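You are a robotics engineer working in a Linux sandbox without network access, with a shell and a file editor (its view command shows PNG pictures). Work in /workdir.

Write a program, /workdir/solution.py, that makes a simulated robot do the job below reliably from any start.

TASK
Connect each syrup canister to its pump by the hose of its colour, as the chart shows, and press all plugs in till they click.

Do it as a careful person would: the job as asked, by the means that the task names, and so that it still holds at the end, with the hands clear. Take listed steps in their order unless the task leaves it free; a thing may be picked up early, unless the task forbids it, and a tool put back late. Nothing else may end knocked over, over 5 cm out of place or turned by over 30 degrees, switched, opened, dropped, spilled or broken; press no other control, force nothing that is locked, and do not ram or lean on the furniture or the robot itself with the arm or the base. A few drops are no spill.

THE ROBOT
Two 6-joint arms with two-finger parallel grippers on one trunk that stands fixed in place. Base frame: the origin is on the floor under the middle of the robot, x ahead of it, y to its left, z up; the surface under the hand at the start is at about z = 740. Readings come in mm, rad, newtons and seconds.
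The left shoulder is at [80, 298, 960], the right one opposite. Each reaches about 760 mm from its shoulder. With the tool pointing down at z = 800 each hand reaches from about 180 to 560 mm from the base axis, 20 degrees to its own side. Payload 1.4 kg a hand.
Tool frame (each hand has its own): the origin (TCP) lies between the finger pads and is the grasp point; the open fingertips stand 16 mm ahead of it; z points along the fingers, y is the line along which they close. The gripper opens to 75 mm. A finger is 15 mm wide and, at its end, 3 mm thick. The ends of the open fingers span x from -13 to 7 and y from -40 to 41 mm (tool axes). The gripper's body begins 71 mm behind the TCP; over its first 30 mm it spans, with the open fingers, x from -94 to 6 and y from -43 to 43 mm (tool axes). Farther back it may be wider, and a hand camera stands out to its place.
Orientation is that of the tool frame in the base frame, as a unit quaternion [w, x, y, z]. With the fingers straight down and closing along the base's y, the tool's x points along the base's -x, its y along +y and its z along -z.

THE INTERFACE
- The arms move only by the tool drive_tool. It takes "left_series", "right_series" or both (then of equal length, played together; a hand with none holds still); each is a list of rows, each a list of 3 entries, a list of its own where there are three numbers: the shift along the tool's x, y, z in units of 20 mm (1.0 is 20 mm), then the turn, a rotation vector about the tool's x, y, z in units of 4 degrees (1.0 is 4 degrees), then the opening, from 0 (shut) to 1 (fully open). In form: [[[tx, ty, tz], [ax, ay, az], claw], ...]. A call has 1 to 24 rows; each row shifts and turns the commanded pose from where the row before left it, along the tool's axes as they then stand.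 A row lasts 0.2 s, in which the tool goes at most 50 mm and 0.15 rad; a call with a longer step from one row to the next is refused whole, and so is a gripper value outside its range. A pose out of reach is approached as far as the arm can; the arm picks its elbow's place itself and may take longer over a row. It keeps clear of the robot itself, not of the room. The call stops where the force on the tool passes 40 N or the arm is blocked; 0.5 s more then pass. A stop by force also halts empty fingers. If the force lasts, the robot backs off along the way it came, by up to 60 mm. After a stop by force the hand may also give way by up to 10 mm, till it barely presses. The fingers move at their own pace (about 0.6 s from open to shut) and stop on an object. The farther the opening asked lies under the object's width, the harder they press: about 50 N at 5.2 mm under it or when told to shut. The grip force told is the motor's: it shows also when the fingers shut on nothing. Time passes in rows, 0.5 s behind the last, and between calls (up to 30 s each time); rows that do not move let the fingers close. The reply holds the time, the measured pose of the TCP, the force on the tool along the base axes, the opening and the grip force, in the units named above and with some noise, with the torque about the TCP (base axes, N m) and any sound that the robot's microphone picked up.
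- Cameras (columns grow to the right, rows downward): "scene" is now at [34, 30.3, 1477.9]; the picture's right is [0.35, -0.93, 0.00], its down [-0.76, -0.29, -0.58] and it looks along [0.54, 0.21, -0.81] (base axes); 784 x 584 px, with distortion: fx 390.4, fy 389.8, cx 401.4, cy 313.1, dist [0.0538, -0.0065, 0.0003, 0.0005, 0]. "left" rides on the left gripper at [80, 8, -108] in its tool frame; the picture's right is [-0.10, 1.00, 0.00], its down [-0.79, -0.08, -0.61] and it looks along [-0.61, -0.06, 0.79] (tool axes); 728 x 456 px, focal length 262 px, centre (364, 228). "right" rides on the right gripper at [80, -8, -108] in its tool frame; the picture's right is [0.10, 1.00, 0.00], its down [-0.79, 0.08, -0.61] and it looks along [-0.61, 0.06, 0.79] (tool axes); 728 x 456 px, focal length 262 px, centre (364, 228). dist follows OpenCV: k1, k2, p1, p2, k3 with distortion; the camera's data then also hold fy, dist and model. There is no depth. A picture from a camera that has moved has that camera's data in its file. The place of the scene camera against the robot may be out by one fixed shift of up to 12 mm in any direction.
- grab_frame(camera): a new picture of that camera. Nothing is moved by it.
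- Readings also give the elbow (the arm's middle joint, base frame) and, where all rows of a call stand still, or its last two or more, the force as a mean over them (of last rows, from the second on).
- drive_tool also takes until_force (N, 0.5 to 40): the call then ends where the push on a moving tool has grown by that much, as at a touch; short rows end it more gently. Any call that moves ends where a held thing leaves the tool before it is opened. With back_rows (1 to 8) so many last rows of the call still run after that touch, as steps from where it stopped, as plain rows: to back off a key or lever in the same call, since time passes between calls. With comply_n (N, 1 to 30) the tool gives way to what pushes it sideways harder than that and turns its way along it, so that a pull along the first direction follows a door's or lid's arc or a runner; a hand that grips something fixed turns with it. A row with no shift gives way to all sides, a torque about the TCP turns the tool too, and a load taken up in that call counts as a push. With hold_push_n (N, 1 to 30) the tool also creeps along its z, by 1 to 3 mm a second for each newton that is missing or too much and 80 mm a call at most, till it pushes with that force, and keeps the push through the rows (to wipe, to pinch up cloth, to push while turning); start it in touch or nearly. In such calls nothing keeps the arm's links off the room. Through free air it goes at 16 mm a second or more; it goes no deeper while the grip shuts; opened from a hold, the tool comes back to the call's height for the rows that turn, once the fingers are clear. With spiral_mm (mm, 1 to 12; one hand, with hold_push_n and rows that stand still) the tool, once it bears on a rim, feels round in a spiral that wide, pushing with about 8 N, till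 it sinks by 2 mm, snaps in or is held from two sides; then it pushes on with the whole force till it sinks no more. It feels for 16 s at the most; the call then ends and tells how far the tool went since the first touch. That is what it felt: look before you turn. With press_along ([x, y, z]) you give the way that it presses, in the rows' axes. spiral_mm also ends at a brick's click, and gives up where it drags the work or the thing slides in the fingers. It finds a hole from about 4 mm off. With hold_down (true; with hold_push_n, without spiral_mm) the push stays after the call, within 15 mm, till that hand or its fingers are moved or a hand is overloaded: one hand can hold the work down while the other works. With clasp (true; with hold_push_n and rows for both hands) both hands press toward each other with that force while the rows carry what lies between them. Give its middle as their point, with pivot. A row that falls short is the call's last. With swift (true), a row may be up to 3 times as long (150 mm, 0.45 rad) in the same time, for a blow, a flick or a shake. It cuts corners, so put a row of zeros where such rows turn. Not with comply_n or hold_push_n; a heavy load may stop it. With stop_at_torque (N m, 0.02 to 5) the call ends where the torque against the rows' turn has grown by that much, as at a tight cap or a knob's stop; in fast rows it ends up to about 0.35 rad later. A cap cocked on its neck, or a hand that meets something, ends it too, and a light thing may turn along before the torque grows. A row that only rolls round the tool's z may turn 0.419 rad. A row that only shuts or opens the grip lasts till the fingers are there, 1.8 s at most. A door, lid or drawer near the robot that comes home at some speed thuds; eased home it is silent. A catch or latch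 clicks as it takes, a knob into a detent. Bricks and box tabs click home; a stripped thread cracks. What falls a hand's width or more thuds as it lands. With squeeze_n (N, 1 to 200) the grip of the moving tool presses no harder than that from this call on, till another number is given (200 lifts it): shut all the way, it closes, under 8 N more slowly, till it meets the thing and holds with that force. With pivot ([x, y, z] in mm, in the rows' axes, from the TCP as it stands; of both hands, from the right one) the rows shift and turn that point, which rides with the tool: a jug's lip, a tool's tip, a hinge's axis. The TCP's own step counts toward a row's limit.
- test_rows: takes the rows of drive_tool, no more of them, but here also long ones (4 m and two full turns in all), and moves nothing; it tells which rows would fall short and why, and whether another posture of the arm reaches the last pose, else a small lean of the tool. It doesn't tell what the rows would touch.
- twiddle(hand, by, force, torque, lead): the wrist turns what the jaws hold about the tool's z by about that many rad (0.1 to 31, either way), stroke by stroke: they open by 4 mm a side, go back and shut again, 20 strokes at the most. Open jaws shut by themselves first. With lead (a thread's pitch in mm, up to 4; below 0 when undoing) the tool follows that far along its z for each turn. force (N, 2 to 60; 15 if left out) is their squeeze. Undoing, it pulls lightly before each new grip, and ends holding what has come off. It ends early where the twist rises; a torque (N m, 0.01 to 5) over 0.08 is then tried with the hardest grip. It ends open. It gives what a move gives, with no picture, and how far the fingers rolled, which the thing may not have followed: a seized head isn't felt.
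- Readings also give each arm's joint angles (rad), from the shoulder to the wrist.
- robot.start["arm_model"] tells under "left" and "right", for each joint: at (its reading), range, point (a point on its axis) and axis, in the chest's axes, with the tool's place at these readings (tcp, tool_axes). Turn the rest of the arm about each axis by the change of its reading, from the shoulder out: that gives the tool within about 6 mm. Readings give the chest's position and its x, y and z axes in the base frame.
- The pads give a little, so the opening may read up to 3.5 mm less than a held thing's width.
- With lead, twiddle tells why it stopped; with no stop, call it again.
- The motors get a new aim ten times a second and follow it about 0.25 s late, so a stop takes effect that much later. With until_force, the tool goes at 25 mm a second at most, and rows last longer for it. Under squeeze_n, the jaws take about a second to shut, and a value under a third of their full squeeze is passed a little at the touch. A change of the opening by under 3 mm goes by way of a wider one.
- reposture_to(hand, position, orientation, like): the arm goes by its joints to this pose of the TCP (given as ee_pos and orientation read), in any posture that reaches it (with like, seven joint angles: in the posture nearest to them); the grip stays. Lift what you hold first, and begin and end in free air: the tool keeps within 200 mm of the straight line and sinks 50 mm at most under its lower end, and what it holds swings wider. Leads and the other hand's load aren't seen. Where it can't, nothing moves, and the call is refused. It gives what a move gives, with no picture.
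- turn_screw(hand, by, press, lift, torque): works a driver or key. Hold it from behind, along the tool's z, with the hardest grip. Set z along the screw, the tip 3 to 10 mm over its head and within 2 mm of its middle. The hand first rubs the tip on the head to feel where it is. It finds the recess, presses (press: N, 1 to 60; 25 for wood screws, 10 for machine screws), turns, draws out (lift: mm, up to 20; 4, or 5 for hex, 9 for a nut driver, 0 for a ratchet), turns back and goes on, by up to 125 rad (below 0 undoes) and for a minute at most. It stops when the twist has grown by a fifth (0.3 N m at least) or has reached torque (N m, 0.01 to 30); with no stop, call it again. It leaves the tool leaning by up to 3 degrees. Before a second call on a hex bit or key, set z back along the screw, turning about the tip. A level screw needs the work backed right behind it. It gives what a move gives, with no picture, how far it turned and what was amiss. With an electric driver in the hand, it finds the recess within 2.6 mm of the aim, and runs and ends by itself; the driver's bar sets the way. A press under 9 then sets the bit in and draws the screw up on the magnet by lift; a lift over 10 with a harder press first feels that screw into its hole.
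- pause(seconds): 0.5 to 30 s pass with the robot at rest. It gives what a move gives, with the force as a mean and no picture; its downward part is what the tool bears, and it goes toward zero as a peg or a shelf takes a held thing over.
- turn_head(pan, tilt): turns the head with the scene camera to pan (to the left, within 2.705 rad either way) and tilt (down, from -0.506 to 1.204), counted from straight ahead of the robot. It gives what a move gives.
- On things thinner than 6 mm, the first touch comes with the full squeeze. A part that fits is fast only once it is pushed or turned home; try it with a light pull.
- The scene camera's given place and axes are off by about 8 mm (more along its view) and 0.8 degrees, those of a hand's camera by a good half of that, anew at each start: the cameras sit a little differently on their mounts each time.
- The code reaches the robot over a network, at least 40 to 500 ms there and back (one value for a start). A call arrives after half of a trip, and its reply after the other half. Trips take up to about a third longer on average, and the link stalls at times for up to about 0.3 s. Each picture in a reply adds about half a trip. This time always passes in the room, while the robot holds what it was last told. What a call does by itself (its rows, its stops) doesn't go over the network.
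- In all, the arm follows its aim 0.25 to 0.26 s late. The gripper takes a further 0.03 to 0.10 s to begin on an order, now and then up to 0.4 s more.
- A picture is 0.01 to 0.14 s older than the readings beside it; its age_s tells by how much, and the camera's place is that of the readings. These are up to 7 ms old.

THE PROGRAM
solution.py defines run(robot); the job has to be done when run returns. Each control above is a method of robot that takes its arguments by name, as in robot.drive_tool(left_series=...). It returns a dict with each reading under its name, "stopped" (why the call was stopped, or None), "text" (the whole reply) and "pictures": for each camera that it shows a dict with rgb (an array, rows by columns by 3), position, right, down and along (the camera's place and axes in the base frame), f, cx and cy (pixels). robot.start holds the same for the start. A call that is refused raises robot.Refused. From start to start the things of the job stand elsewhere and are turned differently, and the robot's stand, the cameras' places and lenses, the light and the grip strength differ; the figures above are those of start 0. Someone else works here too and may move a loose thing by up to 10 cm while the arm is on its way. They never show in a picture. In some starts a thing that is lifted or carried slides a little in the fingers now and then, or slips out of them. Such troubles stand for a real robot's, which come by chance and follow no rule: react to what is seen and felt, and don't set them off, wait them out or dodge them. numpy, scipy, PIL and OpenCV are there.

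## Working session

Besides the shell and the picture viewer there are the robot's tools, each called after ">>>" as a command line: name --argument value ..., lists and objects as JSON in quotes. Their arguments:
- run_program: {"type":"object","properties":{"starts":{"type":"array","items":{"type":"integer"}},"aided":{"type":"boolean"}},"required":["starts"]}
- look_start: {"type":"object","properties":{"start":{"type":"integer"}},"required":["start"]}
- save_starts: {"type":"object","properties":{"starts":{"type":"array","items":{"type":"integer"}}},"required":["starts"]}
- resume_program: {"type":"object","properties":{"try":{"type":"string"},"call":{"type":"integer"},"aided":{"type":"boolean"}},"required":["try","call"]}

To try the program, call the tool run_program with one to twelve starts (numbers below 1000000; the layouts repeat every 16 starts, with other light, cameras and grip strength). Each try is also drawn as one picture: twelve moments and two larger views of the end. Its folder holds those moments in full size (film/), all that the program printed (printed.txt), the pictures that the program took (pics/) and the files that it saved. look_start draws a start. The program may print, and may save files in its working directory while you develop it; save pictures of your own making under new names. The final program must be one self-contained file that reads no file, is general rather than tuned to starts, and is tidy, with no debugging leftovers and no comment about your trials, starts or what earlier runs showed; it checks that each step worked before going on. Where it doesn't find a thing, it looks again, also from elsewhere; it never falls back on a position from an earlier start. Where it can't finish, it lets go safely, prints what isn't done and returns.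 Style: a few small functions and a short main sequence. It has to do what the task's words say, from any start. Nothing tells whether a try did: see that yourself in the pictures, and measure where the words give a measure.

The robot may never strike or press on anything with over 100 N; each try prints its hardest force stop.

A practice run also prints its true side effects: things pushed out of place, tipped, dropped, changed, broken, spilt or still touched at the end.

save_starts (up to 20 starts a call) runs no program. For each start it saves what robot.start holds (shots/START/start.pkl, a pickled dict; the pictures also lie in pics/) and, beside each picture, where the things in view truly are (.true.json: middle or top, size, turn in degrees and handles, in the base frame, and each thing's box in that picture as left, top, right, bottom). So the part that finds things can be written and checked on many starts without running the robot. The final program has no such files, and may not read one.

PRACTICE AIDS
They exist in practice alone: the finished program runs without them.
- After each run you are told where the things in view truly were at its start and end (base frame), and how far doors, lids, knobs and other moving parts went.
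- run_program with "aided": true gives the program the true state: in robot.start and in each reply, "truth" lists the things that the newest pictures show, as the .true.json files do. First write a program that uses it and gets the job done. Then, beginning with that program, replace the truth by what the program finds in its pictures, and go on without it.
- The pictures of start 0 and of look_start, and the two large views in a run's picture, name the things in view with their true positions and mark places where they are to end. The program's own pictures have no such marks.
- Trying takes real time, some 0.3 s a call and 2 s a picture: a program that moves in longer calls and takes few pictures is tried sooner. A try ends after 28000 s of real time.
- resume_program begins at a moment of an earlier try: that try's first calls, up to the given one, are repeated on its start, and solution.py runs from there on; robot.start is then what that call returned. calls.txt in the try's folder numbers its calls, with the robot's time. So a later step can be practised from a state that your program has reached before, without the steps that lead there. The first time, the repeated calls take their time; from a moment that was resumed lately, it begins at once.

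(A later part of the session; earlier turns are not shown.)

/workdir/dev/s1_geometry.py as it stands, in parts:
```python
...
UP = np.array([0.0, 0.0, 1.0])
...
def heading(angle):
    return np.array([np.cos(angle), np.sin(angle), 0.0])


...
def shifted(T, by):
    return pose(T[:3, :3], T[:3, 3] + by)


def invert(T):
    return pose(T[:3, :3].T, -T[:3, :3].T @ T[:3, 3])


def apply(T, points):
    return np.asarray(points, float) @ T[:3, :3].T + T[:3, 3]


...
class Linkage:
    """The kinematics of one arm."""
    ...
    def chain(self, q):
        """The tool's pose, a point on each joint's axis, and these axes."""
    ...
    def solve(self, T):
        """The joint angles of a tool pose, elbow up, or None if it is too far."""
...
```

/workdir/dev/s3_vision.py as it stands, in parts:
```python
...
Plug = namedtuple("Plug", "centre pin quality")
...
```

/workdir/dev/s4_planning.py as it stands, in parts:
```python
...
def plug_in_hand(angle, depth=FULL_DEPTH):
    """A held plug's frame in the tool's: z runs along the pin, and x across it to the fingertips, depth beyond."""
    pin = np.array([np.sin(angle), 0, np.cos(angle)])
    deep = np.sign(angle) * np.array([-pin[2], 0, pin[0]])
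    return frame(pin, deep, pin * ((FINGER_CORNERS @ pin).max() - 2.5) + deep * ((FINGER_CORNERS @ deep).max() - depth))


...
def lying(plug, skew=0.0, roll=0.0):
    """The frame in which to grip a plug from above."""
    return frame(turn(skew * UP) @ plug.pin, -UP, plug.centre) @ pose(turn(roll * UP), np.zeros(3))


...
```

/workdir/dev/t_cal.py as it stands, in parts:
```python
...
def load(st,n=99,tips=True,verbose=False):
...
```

```bash
cd /workdir/runs; cut -c1-200 012_start8/printed.txt | sed -n 14,140p
```

```text
   68 c35 p35 view right [ 0.75  0.04  2.01  0.97  1.54 -0.76] 13
   71 c37 p37 view right [ 0.37 -0.73  2.62  0.28  0.97 -0.62] 6
   77 c38 p37 calibrated [407.12  22.26 796.49   0.01]
          truth scene [([395.0, -179.0, 747.0], -101.0, 85), ([671.0, -233.0, 746.0], -101.0, 90)]
   77 c39 p39 survey
   77 c39 p39 candidate Plug([ 401.4 -177.2  743.1] yaw 164 dip 1 q 0.85) Plan(direct right a60 cost 1.9 g 1.4 open 30 roll 0 s 0.0 goal [408. -62.] dir 0)
          truth right [([395.0, -179.0, 747.0], -101.0, 85), ([671.0, -233.0, 746.0], -101.0, 90)]
   82 c41 p41 side view Plug([ 399.8 -178.7  743.3] yaw 163 dip 2 q 0.87) Plug([ 399.9 -178.7  743.2] yaw 163 dip 2 q 0.86)
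   82 c41 p41 revised Plan(direct right a60 cost 1.5 g 1.0 open 26 roll -0 s 0.0 goal [408. -62.] dir 0)
          truth right [([395.0, -179.0, 747.0], -101.0, 85), ([671.0, -233.0, 746.0], -101.0, 90)]
   84 c43 p43 top view Plug([ 399.  -177.3  742.7] yaw 166 dip 0 q 0.87)
   84 c43 p43 revised Plan(direct right a60 cost 2.1 g 1.6 open 30 roll -0 s 0.0 goal [408. -62.] dir 0)
   89 c48 p43 down [-0.08 -1.19  1.26]
   90 c49 p43 shut 11.4 [ 0.57 -0.31  0.81]
          truth right [([391.0, -176.0, 789.0], -124.0, 86), ([654.0, -240.0, 747.0], -97.0, 86)]
   92 c51 p51 lifted
          truth right [([404.0, -66.0, 848.0], -69.0, 4), ([324.0, -294.0, 759.0], 97.0, 31)]
  100 c54 p54 hover [1 2 3 4 5] [-0.37  0.73 -0.36]
  105 c59 p54 probe (0, 0) [-1.86  1.74 -3.87]
  106 c60 p54 press 7 [-0.26  1.12  2.91] [-5.1, -1.9, 13.1] False
  111 c65 p54 probe (3.5, 0) [  9.13  -4.84 -14.6 ]
  113 c66 p54 press 7 [ 5.58 -2.27 -5.16] [-6.7, -1.1, 14.3] False
  117 c70 p54 probe (-3.5, 0) [-4.13  0.11 -5.73]
  119 c71 p54 press 7 [-0.92 -0.43  1.9 ] [-2.0, -0.5, 10.9] False
  124 c76 p54 probe (7, 0) [-0.4   1.9   0.51]
          !! drive_tool None ['heard: snap']
  126 c77 p54 press 7 [0.91 1.36 6.9 ] [-9.4, -5.8, 14.8] True
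  130 c80 p54 SEATED green 4
          truth scene [([405.0, -64.0, 808.0], -67.0, 1), ([333.0, -319.0, 755.0], 94.0, 48)]
  135 c82 p82 survey
  135 c82 p82 candidate Plug([ 340.1 -321.1  742.8] yaw -147 dip 0 q 0.81) Plan(direct right a55 cost 0.5 g 0.5 open 22 roll 0 s 0.0 goal [498.  51.] dir 0)
          truth right [([405.0, -64.0, 808.0], -67.0, 1), ([333.0, -319.0, 755.0], 94.0, 48)]
  141 c84 p84 side view Plug([ 338.5 -317.7  752.6] yaw -120 dip 44 q 0.87) Plug([ 338.  -317.2  751.5] yaw -116 dip 40 q 0.86)
  141 c84 p84 revised Plan(direct right a55 cost 0.0 g 0.0 open 22 roll 0 s 0.0 goal [498.  51.] dir 0)
          truth right [([405.0, -64.0, 808.0], -67.0, 1), ([333.0, -319.0, 755.0], 94.0, 48)]
  144 c86 p86 top view Plug([ 338.  -317.1  751.5] yaw -116 dip 40 q 0.87)
  144 c86 p86 revised Plan(direct right a55 cost 0.0 g 0.0 open 22 roll 0 s 0.0 goal [498.  51.] dir 0)
  148 c90 p86 down [ 1.22 -0.34 -0.91]
  149 c91 p86 shut 12.0 [ 1.07 -0.47 -1.81]
          truth right [([405.0, -64.0, 808.0], -67.0, 1), ([331.0, -319.0, 799.0], 94.0, 49)]
  151 c93 p93 lifted
          truth right [([405.0, -64.0, 808.0], -67.0, 0), ([492.0, 48.0, 922.0], 22.0, 1)]
  156 c95 p95 hover [ 7  8  6  9 10] [-0.34 -0.23 -0.05]
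  161 c100 p95 probe (0, 0) [-0.78 -0.44 -5.24]
  162 c101 p95 press 7 [-2.3   2.29  0.29] [-4.9, -4.7, 8.3] False
  168 c106 p95 probe (3.5, 0) [ 4.32 -1.14 -6.68]
  170 c107 p95 press 7 [0.97 0.6  1.41] [-1.7, -3.1, 9.1] False
  175 c112 p95 probe (-3.5, 0) [-4.19 -0.96 -7.06]
  176 c113 p95 press 7 [-6.53  2.04  0.66] [-1.9, -2.4, 9.6] False
  179 c115 p95 probe (7, 0) [ 6.86 -0.45 -5.53]
  181 c116 p95 press 7 [4.94 0.47 0.64] [-0.1, 2.5, 10.0] False
  186 c121 p95 probe (-7, 0) [-7.11 -0.28 -7.16]
  188 c122 p95 press 7 [-9.47  2.98  0.7 ] [-5.3, -4.2, 8.6] False
  193 c127 p95 probe (1.8, 3) [ 1.5   2.68 -3.34]
  195 c128 p95 press 7 [-0.42  4.16  0.78] [-0.8, 0.6, 11.6] False
  200 c133 p95 probe (-1.8, -3) [-1.82 -3.38 -6.37]
  202 c134 p95 press 7 [-4.1  -0.96  0.62] [-4.9, -4.8, 8.9] False
  204 c136 p95 probe (1.8, -3) [ 1.29 -3.4  -6.35]
  206 c137 p95 press 7 [-0.2  -3.17  1.39] [-1.7, -0.2, 11.3] False
  210 c141 p95 probe (-1.8, 3) [-1.75  3.17 -5.86]
  212 c142 p95 press 7 [-5.74  5.06  0.65] [-3.6, -1.4, 10.5] False
  216 c145 p95 probe (5.3, 3) [ 6.05  3.42 -6.26]
  218 c146 p95 press 7 [5.63 6.02 1.01] [-3.2, -2.5, 10.2] False
  223 c151 p95 probe (-5.3, -3) [-5.44 -4.16 -6.58]
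  225 c152 p95 press 7 [-7.86 -2.    1.06] [-4.6, -5.2, 9.6] False
  230 c157 p95 probe (5.3, -3) [ 5.32 -2.13 -4.3 ]
  232 c158 p95 press 7 [ 0.28 -3.07  7.98] [-0.2, -0.5, 8.9] False
  233 c159 p95 press 9 [ 1.46 -1.74  9.18] [0.0, 1.0, 11.8] False
  234 c160 p95 press 11 [ 0.88 -2.98 10.75] [0.5, 1.1, 9.7] False
          !! drive_tool None ['heard: snap']
  234 c161 p95 press 13 [ 2.2  -0.47 13.24] [-3.6, -0.1, 12.6] True
  239 c164 p95 SEATED green 8
          truth scene [([304.0, 447.0, 746.0], -96.0, 90), ([588.0, 419.0, 746.0], -96.0, 90)]
  244 c166 p166 survey
  244 c166 p166 candidate Plug([583.8 420.2 742.7] yaw -6 dip -0 q 0.87) Plan(STAGE left a-75 cost 5.4 g 0.0 open 22 roll 0 s 0.0 goal [245. 261.] dir -90)
  244 c166 p166 candidate Plug([305.  446.7 742.8] yaw 175 dip 0 q 0.83) Plan(direct left a55 cost 0.5 g 0.5 open 22 roll 0 s 0.0 goal [406. 106.] dir 0)
          truth left [([304.0, 447.0, 746.0], -96.0, 90), ([588.0, 419.0, 746.0], -96.0, 90)]
  249 c168 p168 side view Plug([306.5 451.9 743. ] yaw 172 dip 2 q 0.88) Plug([306.7 451.8 742.9] yaw 173 dip 1 q 0.87)
  249 c168 p168 revised Plan(direct left a55 cost 0.4 g 0.4 open 22 roll 0 s 0.0 goal [406. 106.] dir 0)
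          truth left [([304.0, 447.0, 746.0], -96.0, 90), ([588.0, 419.0, 746.0], -96.0, 90)]
  254 c170 p170 top view Plug([304.8 448.6 745.3] yaw 175 dip 1 q 0.86)
  254 c170 p170 revised Plan(direct left a55 cost 0.2 g 0.2 open 22 roll 0 s 0.0 goal [406. 106.] dir 0)
  258 c174 p170 down [-0.75 -0.1  -0.6 ]
  259 c175 p170 shut 12.1 [-0.6  -0.06 -1.39]
          truth left [([303.0, 446.0, 787.0], -96.0, 91), ([588.0, 419.0, 747.0], -94.0, 89)]
  260 c177 p177 lifted
          truth left [([403.0, 104.0, 853.0], -67.0, 2), ([304.0, 323.0, 758.0], 131.0, 35)]
  270 c180 p180 hover [3 2 1 0] [ 0.11 -0.35  0.21]
  271 c181 p180 probe (0, 0) [ 0.05  0.24 -6.74]
  273 c182 p180 press 7 [ 0.82 -1.53  1.04] [-6.8, 3.7, 14.4] False
  276 c185 p180 probe (3.5, 0) [ 3.05 -0.46 -5.47]
  278 c186 p180 press 7 [ 2.9  -0.05  8.57] [1.7, -2.2, 6.7] False
          !! drive_tool None ['heard: snap']
  279 c187 p180 press 9 [ 2.85 -0.26 13.65] [-3.3, -0.8, 11.9] True
  283 c190 p180 SEATED red 1
          truth scene [([405.0, 104.0, 808.0], -68.0, 2), ([307.0, 324.0, 756.0], 167.0, 43)]
  287 c192 p192 survey
  287 c192 p192 candidate Plug([311.2 329.1 742.8] yaw 177 dip 1 q 0.86) Plan(direct left a55 cost 1.5 g 0.4 open 22 roll 0 s 1.1 goal [498.  -5.] dir -15)
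          truth left [([405.0, 104.0, 808.0], -68.0, 2), ([307.0, 324.0, 756.0], 167.0, 43)]
  292 c194 p194 side view Plug([308.7 323.2 752.2] yaw 154 dip 43 q 0.86) Plug([308.4 323.5 752.4] yaw 154 dip 44 q 0.87)
  292 c194 p194 revised Plan(direct left a55 cost 1.1 g 0.0 open 22 roll -0 s 1.1 goal [498.  -5.] dir -15)
          truth left [([405.0, 104.0, 808.0], -68.0, 2), ([307.0, 324.0, 756.0], 167.0, 43)]
  295 c196 p196 top view Plug([308.7 324.2 753.2] yaw 156 dip 47 q 0.87)
  295 c196 p196 revised Plan(direct left a55 cost 1.1 g 0.0 open 22 roll 0 s 1.1 goal [498.  -5.] dir -15)
  299 c199 p196 down [-0.22 -0.73 -0.69]
  300 c200 p196 shut 12.8 [-0.35 -0.5  -1.  ]
          truth left [([405.0, 104.0, 808.0], -68.0, 2), ([304.0, 322.0, 799.0], 168.0, 45)]
  302 c202 p202 lifted
          truth left [([405.0, 104.0, 808.0], -68.0, 2), ([494.0, -3.0, 921.0], 174.0, 2)]
  306 c204 p204 hover [11 10  9] [-0.15 -0.56 -0.01]
  310 c208 p204 probe (0, 0) [ 0.22  0.23 -5.55]
  312 c209 p204 press 7 [-0.77 -1.65  0.74] [-2.5, 0.7, 11.5] False
  315 c212 p204 probe (3.5, 0) [ 3.58 -0.05 -6.34]
  317 c213 p204 press 7 [ 1.85 -1.15  1.12] [-0.2, 0.0, 8.5] False
  323 c218 p204 probe (-3.5, 0) [-3.08  0.27 -6.97]
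  324 c219 p204 press 7 [-4.81 -1.82  0.94] [-2.7, 2.1, 10.8] False
  330 c224 p204 probe (7, 0) [ 6.05 -0.45 -3.95]
  332 c225 p204 press 7 [ 3.08 -0.4   8.62] [-1.5, 0.8, 9.0] False
  333 c226 p204 press 9 [ 3.09 -0.51 10.39] [-0.4, -0.4, 9.2] False
          !! drive_tool None ['heard: snap']
  334 c227 p204 press 11 [ 3.36 -0.8  13.78] [-2.7, 0.8, 11.0] True
  338 c230 p204 SEATED red 9
          truth scene [([405.0, 104.0, 808.0], -68.0, 2), ([495.0, -8.0, 873.0], 174.0, 1)]
  343 c232 p232 survey
```

View /workdir/runs/012_start8/film.png

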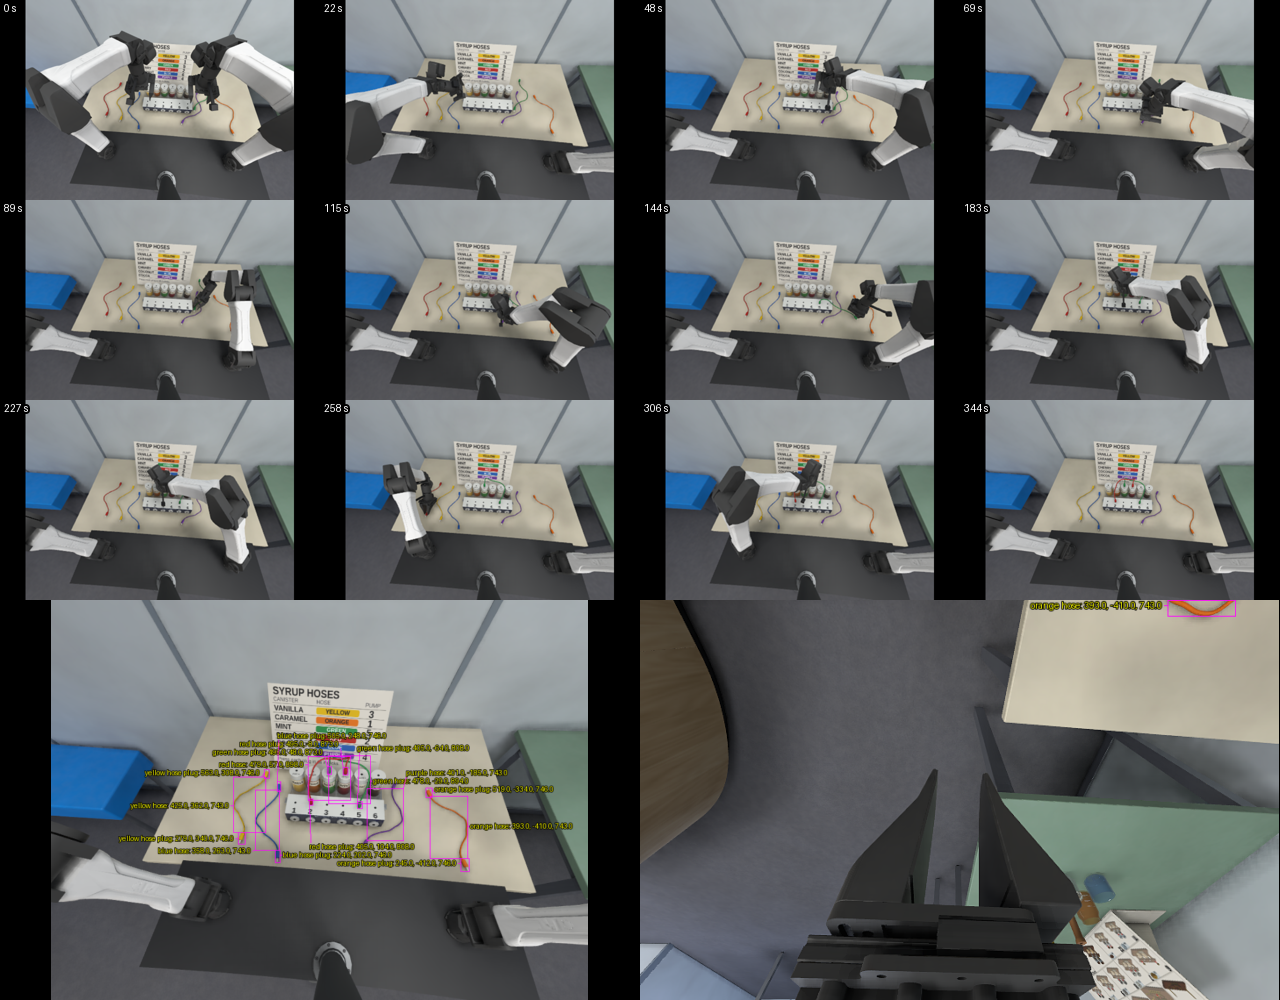

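```bash
cd /workdir/runs; cut -c1-200 012_start3/printed.txt | sed -n 15,62p; echo; cut -c1-220 012_start5/printed.txt | sed -n 1,100p
```

```text
   78 c37 p35 calibrated [396.28 274.1  797.73   0.  ]
          truth scene [([235.0, 116.0, 746.0], -110.0, 90), ([502.0, 16.0, 746.0], -110.0, 90)]
   78 c38 p38 survey
   78 c38 p38 candidate Plug([228.5 118.9 744.3] yaw 157 dip 1 q 0.85) Plan(direct right a55 cost 0.7 g 0.7 open 26 roll -0 s 0.0 goal [397. 190.] dir 0)
   78 c38 p38 candidate Plug([490.9  22.1 744.2] yaw -18 dip -0 q 0.83) Plan(direct right a55 cost 3.6 g 3.6 open 22 roll 13 s 0.0 goal [397. 190.] dir 0)
          truth right [([235.0, 116.0, 746.0], -110.0, 90), ([502.0, 16.0, 746.0], -110.0, 90)]
   86 c41 p41 side view Plug([227.8 121.5 744.7] yaw 150 dip 3 q 0.96) Plug([227.6 121.6 744.4] yaw 156 dip -0 q 0.87)
   86 c41 p41 revised Plan(direct right a55 cost 0.8 g 0.8 open 26 roll -0 s 0.0 goal [397. 190.] dir 0)
          truth right [([235.0, 116.0, 746.0], -110.0, 90), ([502.0, 16.0, 746.0], -110.0, 90)]
   91 c43 p43 top view Plug([227.4 119.  745.2] yaw 158 dip -1 q 0.89)
   91 c43 p43 revised Plan(direct right a55 cost 0.8 g 0.8 open 26 roll 0 s 0.0 goal [397. 190.] dir 0)
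   94 c45 p43 down [-1.02 -0.06  0.01]
   95 c46 p43 shut 11.6 [-0.37 -0.56  0.54]
          truth right [([230.0, 116.0, 787.0], -122.0, 91), ([497.0, 17.0, 747.0], -111.0, 88)]
   97 c48 p48 lifted
          truth right [([405.0, 183.0, 848.0], -69.0, 1), ([312.0, -37.0, 758.0], 91.0, 33)]
  104 c51 p51 hover [5 4 3 2 1] [-0.12 -0.34  0.29]
  107 c54 p51 probe (0, 0) [-0.24  0.26 -6.28]
  108 c55 p51 press 7 [ 1.08 -1.07  5.22] [-0.9, 0.7, 8.4] False
  110 c56 p51 press 9 [ 0.78 -1.61  6.14] [-3.1, -3.8, 11.2] False
          !! drive_tool None ['heard: snap']
  110 c57 p51 press 11 [ 0.27 -1.85  9.99] [-2.3, 1.8, 11.7] True
  115 c60 p51 SEATED green 4
          truth scene [([405.0, 186.0, 808.0], -68.0, 0), ([314.0, -52.0, 755.0], 82.0, 48)]
  122 c63 p63 survey
  122 c63 p63 candidate Plug([309.8 -49.1 744.4] yaw -145 dip 0 q 0.84) Plan(direct left a55 cost 0.4 g 0.4 open 22 roll 0 s 0.0 goal [487. 302.] dir 0)
          truth left [([405.0, 186.0, 808.0], -68.0, 0), ([314.0, -52.0, 755.0], 82.0, 48)]
  128 c65 p65 side view Plug([309.4 -50.8 744.6] yaw -156 dip 2 q 0.84) Plug([306.8 -48.3 751.3] yaw -136 dip 33 q 0.83)
  128 c65 p65 revised Plan(direct left a55 cost 0.0 g 0.0 open 22 roll 0 s 0.0 goal [487. 302.] dir 0)
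          truth left [([405.0, 186.0, 808.0], -68.0, 0), ([314.0, -52.0, 755.0], 82.0, 48)]
  132 c67 p67 top view Plug([306.7 -47.5 752.9] yaw -131 dip 39 q 0.87)
  132 c67 p67 revised Plan(direct left a55 cost 0.0 g 0.0 open 22 roll -0 s 0.0 goal [487. 302.] dir 0)
  138 c73 p67 down [ 2.25 -1.08  2.25]
  139 c74 p67 shut 11.8 [ 1.81 -1.31  2.33]
          truth left [([405.0, 186.0, 808.0], -68.0, 0), ([314.0, -52.0, 796.0], 83.0, 48)]
  141 c76 p76 lifted
          truth left [([405.0, 186.0, 808.0], -68.0, 0), ([497.0, 295.0, 915.0], 24.0, 3)]
  146 c78 p78 hover [ 9  8 10 11  7] [-0.21 -0.32  0.45]
  148 c80 p78 probe (0, 0) [-0.1   0.43 -5.65]
  150 c81 p78 press 7 [-0.86 -1.08  6.75] [-4.4, 0.0, 10.8] False
          !! drive_tool None ['heard: snap']
  151 c82 p78 press 9 [-0.07 -0.7  11.32] [-4.8, 1.6, 12.7] True
  156 c85 p78 SEATED green 8
          truth scene [([299.0, 686.0, 746.0], -102.0, 90), ([578.0, 628.0, 746.0], -102.0, 90)]
  160 c87 p87 survey
  160 c87 p87 candidate Plug([563.6 631.4 744.5] yaw -12 dip -0 q 0.89) Plan(direct left a55 cost 2.9 g 2.9 open 30 roll 13 s 0.0 goal [396. 358.] dir -15)
  160 c87 p87 candidate Plug([289.9 690.  744.5] yaw 166 dip 0 q 0.86) Plan(direct left a55 cost 0.9 g 0.8 open 26 roll 0 s 0.0 goal [396. 358.] dir -15)
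          truth left [([299.0, 686.0, 746.0], -102.0, 90), ([578.0, 628.0, 746.0], -102.0, 90)]

   15 c7 p7 view left [0.91 0.67 1.37 1.07 1.78 0.98] 16
   20 c9 p9 view left [-0.05 -0.35  2.44  0.53  0.79 -1.32] 5
   23 c11 p11 view left [ 0.58 -0.45  2.63 -0.08  1.96 -0.01] 6
   26 c13 p13 view left [-0.27  0.15  2.09  0.79  1.2  -0.34] 9
   30 c15 p15 view left [ 0.74 -0.12  2.1   1.12  1.56 -1.  ] 8
   35 c17 p17 view left [0.17 0.21 2.13 1.   1.58 0.82] 9
   38 c19 p19 view left [1.03 0.64 1.27 0.88 2.5  1.25] 5
   48 c22 p22 view right [0.55 0.26 1.86 0.92 1.53 0.71] 16
   53 c24 p24 view right [ 0.2  -0.37  2.62  0.23  0.78 -0.94] 3
   55 c26 p26 view right [ 0.75  0.07  2.24 -0.16  1.71 -0.2 ] 8
   58 c28 p28 view right [1.42 0.12 1.77 1.14 2.24 1.58] 12
   62 c30 p30 view right [ 0.93  0.8   0.89  1.02  1.5  -0.65] 6
   66 c32 p32 view right [-0.08 -0.54  2.31  1.    0.64 -1.4 ] 5
   70 c34 p34 view right [0.61 0.61 1.51 1.23 1.45 0.54] 8
   74 c35 p34 calibrated [344.01  67.62 799.36  -0.01]
          truth scene [([306.0, -211.0, 746.0], -76.0, 90), ([582.0, -141.0, 746.0], -76.0, 90)]
   74 c36 p36 survey
   74 c36 p36 candidate Plug([ 292.5 -211.9  746. ] yaw -167 dip 1 q 0.74) Plan(direct right a55 cost 0.4 g 0.4 open 22 roll 0 s 0.0 goal [343. -16.] dir -1)
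          truth right [([306.0, -211.0, 746.0], -76.0, 90), ([582.0, -141.0, 746.0], -76.0, 90)]
   80 c38 p38 side view Plug([ 290.5 -209.6  746. ] yaw -173 dip 1 q 0.86) Plug([ 290.5 -209.9  746.2] yaw -169 dip -1 q 0.81)
   80 c38 p38 revised Plan(direct right a55 cost 0.6 g 0.6 open 22 roll 0 s 0.0 goal [343. -16.] dir -1)
          truth right [([306.0, -211.0, 746.0], -76.0, 90), ([582.0, -141.0, 746.0], -76.0, 90)]
   82 c40 p40 top view Plug([ 291.  -209.3  745.9] yaw -169 dip -0 q 0.85)
   82 c40 p40 revised Plan(direct right a55 cost 0.5 g 0.5 open 22 roll 0 s 0.0 goal [343. -16.] dir -1)
   88 c46 p40 down [-1.13 -0.13 11.43]
   90 c47 p40 shut 8.1 [-4.54 -0.57 10.29]
the right hand does not hold a plug: its opening is 8.1 mm
          truth scene [([257.0, -236.0, 746.0], -52.0, 90), ([557.0, -146.0, 746.0], -94.0, 90)]
   96 c51 p51 survey
   96 c51 p51 candidate Plug([ 243.5 -236.4  745.9] yaw -143 dip -0 q 0.86) Plan(direct right a55 cost 0.5 g 0.5 open 22 roll 0 s 0.0 goal [343. -16.] dir -1)
          truth right [([257.0, -236.0, 746.0], -52.0, 90), ([557.0, -146.0, 746.0], -94.0, 90)]
  103 c53 p53 side view Plug([ 241.6 -233.1  746.1] yaw -147 dip 1 q 0.91) Plug([ 241.6 -233.3  746.2] yaw -145 dip -1 q 0.87)
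  103 c53 p53 revised Plan(direct right a55 cost 0.5 g 0.5 open 22 roll -0 s 0.0 goal [343. -16.] dir -1)
          truth right [([257.0, -236.0, 746.0], -52.0, 90), ([557.0, -146.0, 746.0], -94.0, 90)]
  106 c55 p55 top view Plug([ 241.7 -233.   745.9] yaw -145 dip -0 q 0.89)
  106 c55 p55 revised Plan(direct right a55 cost 0.4 g 0.4 open 22 roll 0 s 0.0 goal [343. -16.] dir -1)
          !! drive_tool None ['the right forearm leant on something, up to 21 N']
          !! reposture_to None ['the right forearm leant on something, up to 21 N']
the right arm fell 30 mm short
          truth scene [([257.0, -236.0, 746.0], -52.0, 90), ([557.0, -146.0, 746.0], -94.0, 90)]
  113 c59 p59 survey
  113 c59 p59 candidate Plug([ 243.6 -236.4  745.9] yaw -143 dip -0 q 0.86) Plan(direct right a55 cost 0.5 g 0.5 open 22 roll 0 s 0.0 goal [343. -16.] dir -1)
          truth right [([257.0, -236.0, 746.0], -52.0, 90), ([557.0, -146.0, 746.0], -94.0, 90)]
  120 c61 p61 side view Plug([ 241.4 -232.7  746.1] yaw -148 dip 2 q 0.90) Plug([ 241.2 -233.1  746.3] yaw -145 dip -1 q 0.87)
  120 c61 p61 revised Plan(direct right a55 cost 0.5 g 0.5 open 22 roll 0 s 0.0 goal [343. -16.] dir -1)
          truth right [([257.0, -236.0, 746.0], -52.0, 90), ([557.0, -146.0, 746.0], -94.0, 90)]
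  122 c63 p63 top view Plug([ 241.5 -233.3  746.3] yaw -145 dip -1 q 0.88)
  122 c63 p63 revised Plan(direct right a55 cost 0.5 g 0.5 open 22 roll 0 s 0.0 goal [343. -16.] dir -1)
          !! drive_tool None ['the right forearm leant on something, up to 22 N']
          !! reposture_to None ['the right forearm leant on something, up to 23 N']
the right arm fell 33 mm short
          truth scene [([257.0, -236.0, 746.0], -52.0, 90), ([557.0, -146.0, 746.0], -94.0, 90)]
  129 c67 p67 survey
  129 c67 p67 candidate Plug([ 243.5 -236.5  745.9] yaw -143 dip -0 q 0.86) Plan(direct right a55 cost 0.5 g 0.5 open 22 roll 0 s 0.0 goal [343. -16.] dir -1)
          truth right [([257.0, -236.0, 746.0], -52.0, 90), ([557.0, -146.0, 746.0], -94.0, 90)]
  136 c69 p69 side view Plug([ 241.8 -232.9  746.1] yaw -147 dip 2 q 0.91) Plug([ 241.5 -233.4  746.1] yaw -144 dip -1 q 0.88)
  136 c69 p69 revised Plan(direct right a55 cost 0.5 g 0.5 open 22 roll 0 s 0.0 goal [343. -16.] dir -1)
          truth right [([257.0, -236.0, 746.0], -52.0, 90), ([557.0, -146.0, 746.0], -94.0, 90)]
  139 c71 p71 top view Plug([ 241.6 -233.   746. ] yaw -145 dip -0 q 0.89)
  139 c71 p71 revised Plan(direct right a55 cost 0.4 g 0.4 open 22 roll 0 s 0.0 goal [343. -16.] dir -1)
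          !! drive_tool None ['the right forearm leant on something, up to 20 N']
          !! reposture_to None ['the right forearm leant on something, up to 20 N']
the right arm fell 31 mm short
          truth scene [([250.0, 465.0, 746.0], -93.0, 90), ([535.0, 447.0, 746.0], -93.0, 90)]
  146 c75 p75 survey
  146 c75 p75 candidate Plug([523.3 442.2 746. ] yaw -5 dip -0 q 0.89) Plan(STAGE left a-75 cost 5.5 g 0.0 open 22 roll 0 s 0.0 goal [236. 219.] dir -91)
  146 c75 p75 candidate Plug([243.4 463.8 746. ] yaw 175 dip 1 q 0.87) Plan(direct left a55 cost 0.4 g 0.3 open 22 roll 0 s 0.0 goal [345. 152.] dir -1)
          truth left [([250.0, 465.0, 746.0], -93.0, 90), ([535.0, 447.0, 746.0], -93.0, 90)]
  151 c77 p77 side view Plug([243.  462.1 746. ] yaw -180 dip 1 q 0.89) Plug([242.8 462.3 746. ] yaw 177 dip -0 q 0.87)
  151 c77 p77 revised Plan(direct left a55 cost 0.5 g 0.5 open 22 roll 0 s 0.0 goal [345. 152.] dir -1)
          truth left [([250.0, 465.0, 746.0], -93.0, 90), ([535.0, 447.0, 746.0], -93.0, 90)]
  154 c79 p79 top view Plug([242.1 462.1 746. ] yaw 178 dip 1 q 0.87)
  154 c79 p79 revised Plan(direct left a55 cost 0.4 g 0.3 open 22 roll 0 s 0.0 goal [345. 152.] dir -1)
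  157 c82 p79 down [ 0.21 -0.24  1.65]
  158 c83 p79 shut 12.2 [-0.13 -0.77  1.77]
          truth left [([249.0, 463.0, 790.0], -90.0, 90), ([535.0, 448.0, 747.0], -92.0, 88)]
  160 c85 p85 lifted
          truth left [([355.0, 155.0, 852.0], -67.0, 2), ([316.0, 407.0, 758.0], 119.0, 35)]
  169 c88 p88 hover [1 0 2 3 4] [-0.64 -0.6   0.  ]
  173 c93 p88 probe (0, 0) [ 0.59  0.14 -6.93]
          !! drive_tool None ["left hand out of reach, approached as far as the arm can: row 3 (row 3: the arm would meet the robot's body; short by 6.0 mm and 0.017 rad)"]
  175 c94 p88 press 7 [-0.32 -2.77 -0.23] [-5.9, 1.5, 9.9] False
  180 c99 p88 probe (3.5, 0) [ 2.46 -0.44 -4.35]
  181 c100 p88 press 7 [ 2.14 -0.2   6.11] [0.6, -0.8, 3.4] False
          !! drive_tool None ["left hand out of reach, approached as far as the arm can: row 2 (row 2: the arm would meet the robot's body; short by 8.0 mm and 0.017 rad)"]
  182 c101 p88 press 9 [2.48 0.36 6.34] [-1.9, 2.2, 6.9] False
  183 c102 p88 press 11 [2.53 0.04 7.11] [-4.5, 1.3, 7.7] False
  183 c103 p88 press 13 [ 2.66 -0.37  6.96] [-2.5, 1.5, 6.3] False
  184 c104 p88 press 16 [2.27 0.21 7.68] [-4.9, -1.4, 8.2] False
  185 c105 p88 press 19 [2.48 0.16 8.23] [-7.8, -1.0, 9.9] False
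  186 c106 p88 press 22 [ 2.43 -0.04 10.2 ] [-7.8, 1.0, 10.7] False
          !! drive_tool None ['heard: snap']
the left arm fell 24 mm short
          truth scene [([355.0, 154.0, 812.0], -69.0, 1), ([315.0, 418.0, 756.0], 135.0, 46)]
  195 c112 p112 survey
  195 c112 p112 candidate Plug([309.4 422.1 745.7] yaw 146 dip -0 q 0.76) Plan(direct left a55 cost 0.5 g 0.4 open 22 roll -0 s 0.0 goal [345. 152.] dir 14)
          truth left [([355.0, 154.0, 812.0], -69.0, 1), ([315.0, 418.0, 756.0], 136.0, 46)]
  198 c114 p114 side view Plug([309.4 416.6 751.5] yaw 138 dip 28 q 0.93) Plug([307.5 414.5 754.4] yaw 118 dip 39 q 0.87)
  198 c114 p114 revised Plan(direct left a55 cost 0.0 g 0.0 open 22 roll 0 s 0.0 goal [345. 152.] dir 14)
          truth left [([355.0, 154.0, 812.0], -69.0, 1), ([315.0, 418.0, 756.0], 136.0, 46)]
```

```bash
cd /workdir/runs; ls 012_start3/pics | grep png | tr '\n' ' '; echo; ls 012_start5/pics | grep png | tr '\n' ' '; echo; ls 012_start8/pics | grep png | tr '\n' ' '; cat ../dev/m.py ../dev/t_notes.py ../dev/t_held.py ../dev/t_ov.py
```

```text
000_left.png 000_right.png 000_scene.png 006_scene.png 008_left.png 011_left.png 014_left.png 016_left.png 019_left.png 021_left.png 024_left.png 030_right.png 033_right.png 035_right.png 038_right.png 040_right.png 043_right.png 045_right.png 049_scene.png 053_right.png 056_right.png 062_right.png 066_right.png 081_scene.png 083_left.png 086_left.png 096_left.png 098_left.png 109_scene.png 111_left.png 113_left.png 116_left.png 123_left.png 127_left.png 136_scene.png 137_scene.png 138_scene.png 139_scene.png 140_scene.png 
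000_left.png 000_right.png 000_scene.png 006_scene.png 009_left.png 011_left.png 014_left.png 016_left.png 019_left.png 022_left.png 024_left.png 028_right.png 031_right.png 033_right.png 036_right.png 038_right.png 041_right.png 043_right.png 046_scene.png 048_right.png 051_right.png 064_scene.png 067_right.png 069_right.png 074_scene.png 077_right.png 079_right.png 084_scene.png 086_right.png 089_right.png 093_scene.png 095_left.png 098_left.png 104_left.png 108_left.png 135_scene.png 137_left.png 139_left.png 148_left.png 152_left.png 
000_left.png 000_right.png 000_scene.png 006_scene.png 010_left.png 013_left.png 015_left.png 018_left.png 020_left.png 023_left.png 025_left.png 029_right.png 032_right.png 035_right.png 037_right.png 040_right.png 042_right.png 045_right.png 047_right.png 050_scene.png 052_right.png 055_right.png 064_right.png 068_right.png 101_scene.png 103_right.png 106_right.png 113_right.png 116_right.png 195_scene.png 197_left.png 199_left.png 207_left.png 210_left.png 224_scene.png 226_left.png 228_left.png 234_left.png 237_left.png 267_scene.png import sys,cv2,numpy as np,glob
d=sys.argv[1]; cols=int(sys.argv[2]); ims=[]
for n in sys.argv[3:]:
    f=glob.glob(f'{d}/pics/{int(n):03d}_*.png')[0]; im=cv2.imread(f)
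    if 'scene' in f: im=cv2.resize(im[190:418,210:574],(728,456),interpolation=cv2.INTER_CUBIC)
    cv2.putText(im,n,(5,20),0,.7,(255,0,255),2); ims.append(im)
ims+= [ims[0]*0]*(-len(ims)%cols)
m=np.vstack([np.hstack(ims[i:i+cols]) for i in range(0,len(ims),cols)])
if cols>2: m=cv2.resize(m,None,fx=2.2/cols,fy=2.2/cols,interpolation=cv2.INTER_AREA)
cv2.imwrite('/tmp/m.png',m)
from t_ov import *
from s6_job import *
import os
def notes(run):
    N=pickle.load(open(f'../runs/{run}/notes.pkl','rb'))
    calls=[l.split() for l in open(f'../runs/{run}/calls.txt')]
    grabs=[int(c[0]) for c in calls if len(c)>3 and c[3]=='grab_frame']
    files=[f for f in sorted(glob.glob(f'../runs/{run}/pics/*.png'),key=lambda f:int(os.path.basename(f).split('_')[0])) if not os.path.basename(f).startswith('000')]
    m=dict(zip(grabs,files))
    for n in N: n['file']=m.get(n['pic'])
    return N
def shot_of(n):
    j=json.load(open(n['file'][:-4]+'.json')); j=j.get('camera',j) if isinstance(j.get('camera'),dict) else j
    j['rgb']=cv2.imread(n['file'])[...,::-1]; s=Shot(n['camera'],j,n['play']); s.T=n['T']; return s
def doser_of(N):
    n=[n for n in N if 'cal' in n][0]; return pose(turn(n['cal'][3]*UP),n['cal'][:3]),n['outline']
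if __name__=='__main__':
    N=notes(sys.argv[1]); D,out=doser_of(N); print(open(N[-1]['file'][:-4]+'.json').read())
    TD=np.array(eval(sys.argv[2]))
    for n in N:
        if 'held' in n:
            P=invert(D)@n['tool']@n['held']; t=[(np.array(t['centre'])-TD,t['yaw'],t['tilt']) for t in n['truth'] if t['name']==n['colour']+' hose plug']
            print(n['tag'],n['file'][-14:],P[:3,3],P[:3,2],min(t,key=lambda t:np.linalg.norm(t[0]-P[:3,3])))
from t_notes import *
ims=[]
for run in sys.argv[1:]:
  N=notes(run)
  for n in N:
    if 'held' in n:
        s=shot_of(n); P=n['tool']@n['held']
        if n['tag']=='hover':
            c=Calibration(pickle.load(open('../shots/0/start.pkl','rb')))
        p=Plug(P[:3,3],P[:3,2],1); sc=s.f/((p.centre-s.T[:3,3])@s.T[:3,2]); c=s.project(p.centre); size=300; k=size/(2*30*sc)
        g=(np.mgrid[:size,:size][::-1].transpose(1,2,0)-size/2)/k+c
        im=cv2.remap(np.ascontiguousarray(s.rgb[...,::-1]),g.astype(np.float32),None,cv2.INTER_CUBIC)
        im=(255*(im/255.)**.7).astype(np.uint8)
        m=(beyond_outline(s,p.centre,p.pin,g.reshape(-1,2)).reshape(size,size)<0).astype(np.uint8)
        cv2.drawContours(im,cv2.findContours(m,cv2.RETR_LIST,cv2.CHAIN_APPROX_NONE)[0],-1,(255,0,255),1)
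        cv2.circle(im,tuple(((s.project(p.centre+PIN_TIP*p.pin)-c)*k+size/2).astype(int)),2,(0,0,255),-1)
        cv2.putText(im,run[4:]+' '+n['tag']+str(n['pic']),(3,14),0,.5,(255,0,255),1); ims.append(im)
cv2.imwrite('/tmp/m.png',grid(ims,min(5,len(ims))))
from t_vis import *
def overlay(s,col,p,size=200,half=32):
    sc=s.f/((p.centre-s.T[:3,3])@s.T[:3,2]); c=s.project(p.centre); k=size/(2*half*sc)
    g=(np.mgrid[:size,:size][::-1].transpose(1,2,0)-size/2)/k+c
    im=cv2.remap(np.ascontiguousarray(s.rgb[...,::-1]),g.astype(np.float32),None,cv2.INTER_CUBIC)
    m=(beyond_outline(s,p.centre,p.pin,g.reshape(-1,2)).reshape(size,size)<0).astype(np.uint8)
    pa=Patch(s,col,p.centre); full=np.full(s.rgb.shape[:2],.3,np.float32)
    for dx in range(pa.step):
        for dy in range(pa.step): full[np.minimum(pa.pixels[:,1]+dy-pa.step//2,full.shape[0]-1),np.minimum(pa.pixels[:,0]+dx-pa.step//2,full.shape[1]-1)]=pa.cover
    cov=cv2.remap(full,g.astype(np.float32),None,cv2.INTER_LINEAR); cov=np.repeat((cov*255).astype(np.uint8)[...,None],3,2)
    for i in (im,cov):
        cv2.drawContours(i,cv2.findContours(m,cv2.RETR_LIST,cv2.CHAIN_APPROX_NONE)[0],-1,(255,0,255),1)
        cv2.circle(i,tuple(((s.project(p.centre+PIN_TIP*p.pin)-c)*k+size/2).astype(int)),2,(0,0,255),-1)
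    return im,cov
def grid(ims,cols):
    ims=ims+[ims[0]*0]*(-len(ims)%cols); return np.vstack([np.hstack(ims[i:i+cols]) for i in range(0,len(ims),cols)])
if __name__=='__main__':
  ims=[]
  for st in [8,13,6]:
    c,shots=load(st); outline=find_table(shots[0],c.doser); TR=truth(st)
    for s in shots: sort_colours(s,c.doser,outline)
    n=0
    for col in HUES:
        for p in find_plugs(shots[0],col,c.table):
            good=sorted([s for s in shots[1:] if s.inside(s.project(p.centre),30) and s.project(p.centre)[1]<200 and np.linalg.norm(s.T[:3,3]-p.centre)<400 and len(s.marks)>5 and Patch(s,col,p.centre).quality(p.centre,p.pin)>0],key=lambda s:np.linalg.norm(s.T[:3,3]-p.centre))[:4]
            if len(good)>2 and n<3:
                q=fit_plug(good,col,p,c.table); n+=1; print(st,col,np.degrees(-np.arcsin(q.pin[2])).round(),round(q.quality,2),np.degrees(-np.arcsin(p.pin[2])).round(),round(p.quality,2))
                for s in good[:3]: ims+=overlay(s,col,q)
                ims+=overlay(shots[0],col,p)
  cv2.imwrite('/tmp/m.png',grid(ims,8))
```

View /workdir/runs/012_start5/film.png

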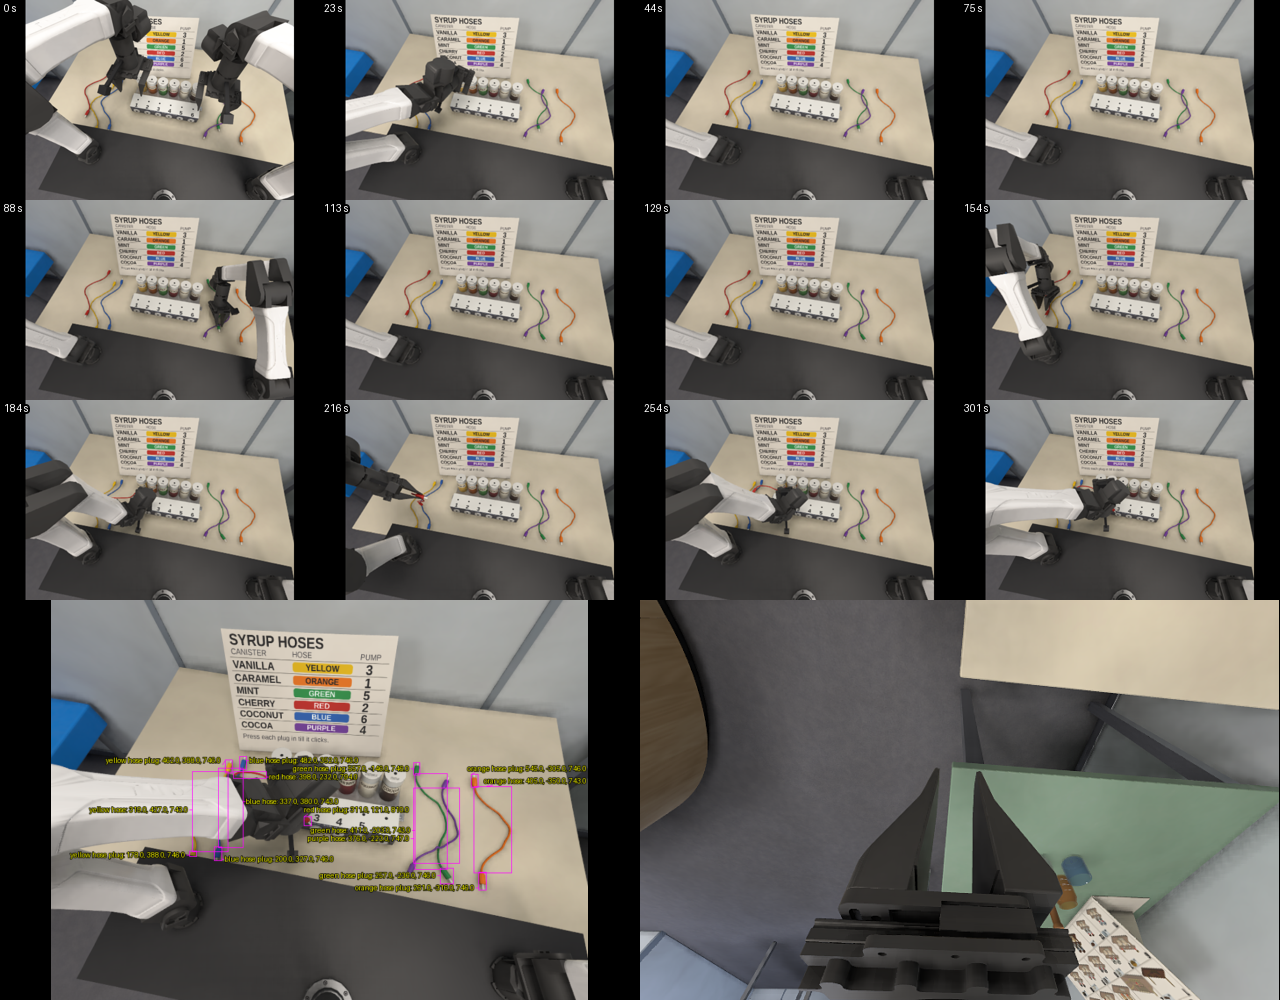

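```bash
cd /workdir/runs; ls 012_start5 012_start5/film; sed -n 40,60p 012_start5/calls.txt | cut -c1-250; cut -c1-220 012_start5/printed.txt | sed -n 100,125p
```

```text
012_start5:
calls.txt
film
film.png
notes.pkl
pics
printed.txt
solution.py

012_start5/film:
00_0s.png
01_23s.png
02_44s.png
03_75s.png
04_88s.png
05_113s.png
06_129s.png
07_154s.png
08_184s.png
09_216s.png
10_254s.png
11_301s.png
40 82.3 s grab_frame
41 83.7 s drive_tool
42 84.5 s drive_tool
43 85.3 s drive_tool
44 86.2 s drive_tool
45 87.0 s drive_tool
46 88.0 s drive_tool
47 89.5 s drive_tool
48 90.5 s drive_tool
49 92.3 s drive_tool
50 96.4 s drive_tool
51 96.5 s grab_frame
52 103.0 s drive_tool
53 103.1 s grab_frame
54 105.7 s drive_tool
55 105.8 s grab_frame
56 107.3 s drive_tool
57 108.2 s reposture_to
58 112.8 s drive_tool
59 112.9 s grab_frame
60 119.5 s drive_tool
          truth left [([355.0, 154.0, 812.0], -69.0, 1), ([315.0, 418.0, 756.0], 136.0, 46)]
  203 c116 p116 top view Plug([306.3 414.1 755.1] yaw 110 dip 43 q 0.89)
  203 c116 p116 revised Plan(direct left a55 cost 0.0 g 0.0 open 22 roll 0 s 0.0 goal [345. 152.] dir 14)
  208 c121 p116 down [ 2.25  0.47 -0.62]
  209 c122 p116 shut 12.2 [ 1.28  0.25 -0.71]
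          truth left [([355.0, 154.0, 812.0], -69.0, 1), ([313.0, 417.0, 798.0], 136.0, 47)]
  210 c124 p124 lifted
          !! drive_tool None ['heard: pop']
          truth left [([392.0, 370.0, 753.0], 87.0, 56), ([353.0, 157.0, 852.0], -147.0, 1)]
  221 c127 p127 hover [2 1 0 3] [-0.44 -0.6  -0.6 ]
  222 c128 p127 probe (0, 0) [ 0.08  0.31 -6.05]
          !! drive_tool None ["left hand out of reach, approached as far as the arm can: row 4 (row 4: the arm would meet the robot's body; short by 7.0 mm and 0.017 rad)"]
  223 c129 p127 press 7 [-0.59 -2.92 -0.16] [-6.5, 2.0, 15.4] False
  227 c133 p127 probe (3.5, 0) [ 3.55 -0.09 -5.82]
  228 c134 p127 press 7 [ 1.99 -2.06 -0.21] [-4.7, 1.9, 11.6] False
  233 c139 p127 probe (-3.5, 0) [-3.33  0.97 -5.92]
          !! drive_tool None ["left hand out of reach, approached as far as the arm can: row 3 (row 3: the arm would meet the robot's body; short by 5.0 mm and 0.017 rad)"]
  234 c140 p127 press 7 [-5.23 -0.97 -0.82] [-5.0, 0.9, 12.5] False
  237 c143 p127 probe (7, 0) [ 6.37  0.11 -5.92]
  238 c144 p127 press 7 [ 5.16 -2.45 -0.77] [-2.6, 0.9, 11.1] False
  243 c149 p127 probe (-7, 0) [-7.37  0.37 -6.13]
          !! drive_tool None ["left hand out of reach, approached as far as the arm can: row 3 (row 3: the arm would meet the robot's body; short by 8.0 mm and 0.017 rad)"]
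  245 c150 p127 press 7 [-8.48 -1.7  -1.62] [-2.9, 1.0, 7.9] False
  249 c155 p127 probe (1.8, 3) [ 0.73  5.4  -5.14]
  250 c156 p127 press 7 [-0.16  2.96 -1.15] [-2.9, -1.0, 6.9] False
  254 c160 p127 probe (-1.8, -3) [-1.22 -2.36 -5.76]
```

```bash
cd /workdir/dev; python3 m.py ../runs/012_start5 2 48 51 67 69; cat > /tmp/a.py <<'E'
import sys; sys.path.insert(0,'/workdir/dev')
from t_notes import *
np.set_printoptions(precision=2,suppress=True,linewidth=200)
start=pickle.load(open('../shots/5/start.pkl','rb'))
print(start['chest position'], start['arm_model']['right']['point'])
L=Linkage(start,'right')
for c,yaw in (([291,-209.3,746],-169),([241.6,-233,746],-145)):
    p=Plug(np.array(c,float),heading(np.radians(yaw)),1)
    for h in (45,30,0):
        T=shifted(lying(p)@invert(plug_in_hand(np.radians(55))),h*UP); q=L.solve(T); _,P,A=L.chain(q)
        print(h,q,'\n',P[1:].round(),apply(T,[80,-8,-108]),apply(T,L.wrist))
print(L.low,L.high,L.upper,L.fore,L.link,L.wrist,L.base,L.shoulder)
E
python3 /tmp/a.py
```

```text
[-0.2, 0.1, 960.0] [[60.0, -300.0, -40.9], [75.2, -287.0, 0.0], [75.2, -287.0, 0.0], [110.6, -256.5, 259.8], [300.3, -93.7, 293.1], [330.5, -67.8, 219.2], [300.6, -93.4, 183.8]]
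45 [0.31 0.91 1.53 1.31 1.5  0.09] 
 [[  79. -294.  960.]
 [ 277. -231. 1123.]
 [ 472. -169.  975.]
 [ 462. -172.  892.]
 [ 412. -186.  886.]] [ 300.39 -215.63  937.92] [ 431.41 -182.01  914.53]
30 [0.31 0.94 1.53 1.28 1.5  0.09] 
 [[  79. -294.  960.]
 [ 282. -229. 1115.]
 [ 472. -169.  960.]
 [ 462. -172.  877.]
 [ 412. -186.  871.]] [ 300.39 -215.63  922.92] [ 431.41 -182.01  899.53]
0 [0.31 1.02 1.53 1.21 1.5  0.09] 
 [[  79. -294.  960.]
 [ 293. -226. 1099.]
 [ 472. -169.  930.]
 [ 462. -172.  847.]
 [ 412. -186.  841.]] [ 300.39 -215.63  892.92] [ 431.41 -182.01  869.53]
45 [ 0.46  0.74  1.86  1.15  1.66 -0.12] 
 [[  78. -291.  960.]
 [ 238. -211. 1154.]
 [ 396. -132.  975.]
 [ 388. -136.  892.]
 [ 342. -163.  886.]] [ 252.75 -234.96  937.92] [ 358.77 -150.96  914.53]
30 [ 0.46  0.78  1.86  1.1   1.66 -0.12] 
 [[  78. -291.  960.]
 [ 245. -208. 1147.]
 [ 396. -132.  960.]
 [ 388. -136.  877.]
 [ 342. -163.  871.]] [ 252.75 -234.96  922.92] [ 358.77 -150.96  899.53]
0 [ 0.46  0.87  1.85  1.02  1.66 -0.12] 
 [[  78. -291.  960.]
 [ 258. -201. 1130.]
 [ 396. -132.  930.]
 [ 388. -136.  847.]
 [ 342. -163.  841.]] [ 252.75 -234.96  892.92] [ 358.77 -150.96  869.53]
[-2.58 -1.54  0.03 -1.54  0.03 -2.06] [3.02 2.06 3.05 1.54 3.11 2.06] 263.96863753558864 [244.92  60.1 ] 74.0381090850019 [ -44.03    0.   -166.29] [  59.8 -299.9  960. ] 20.00096905635506
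```

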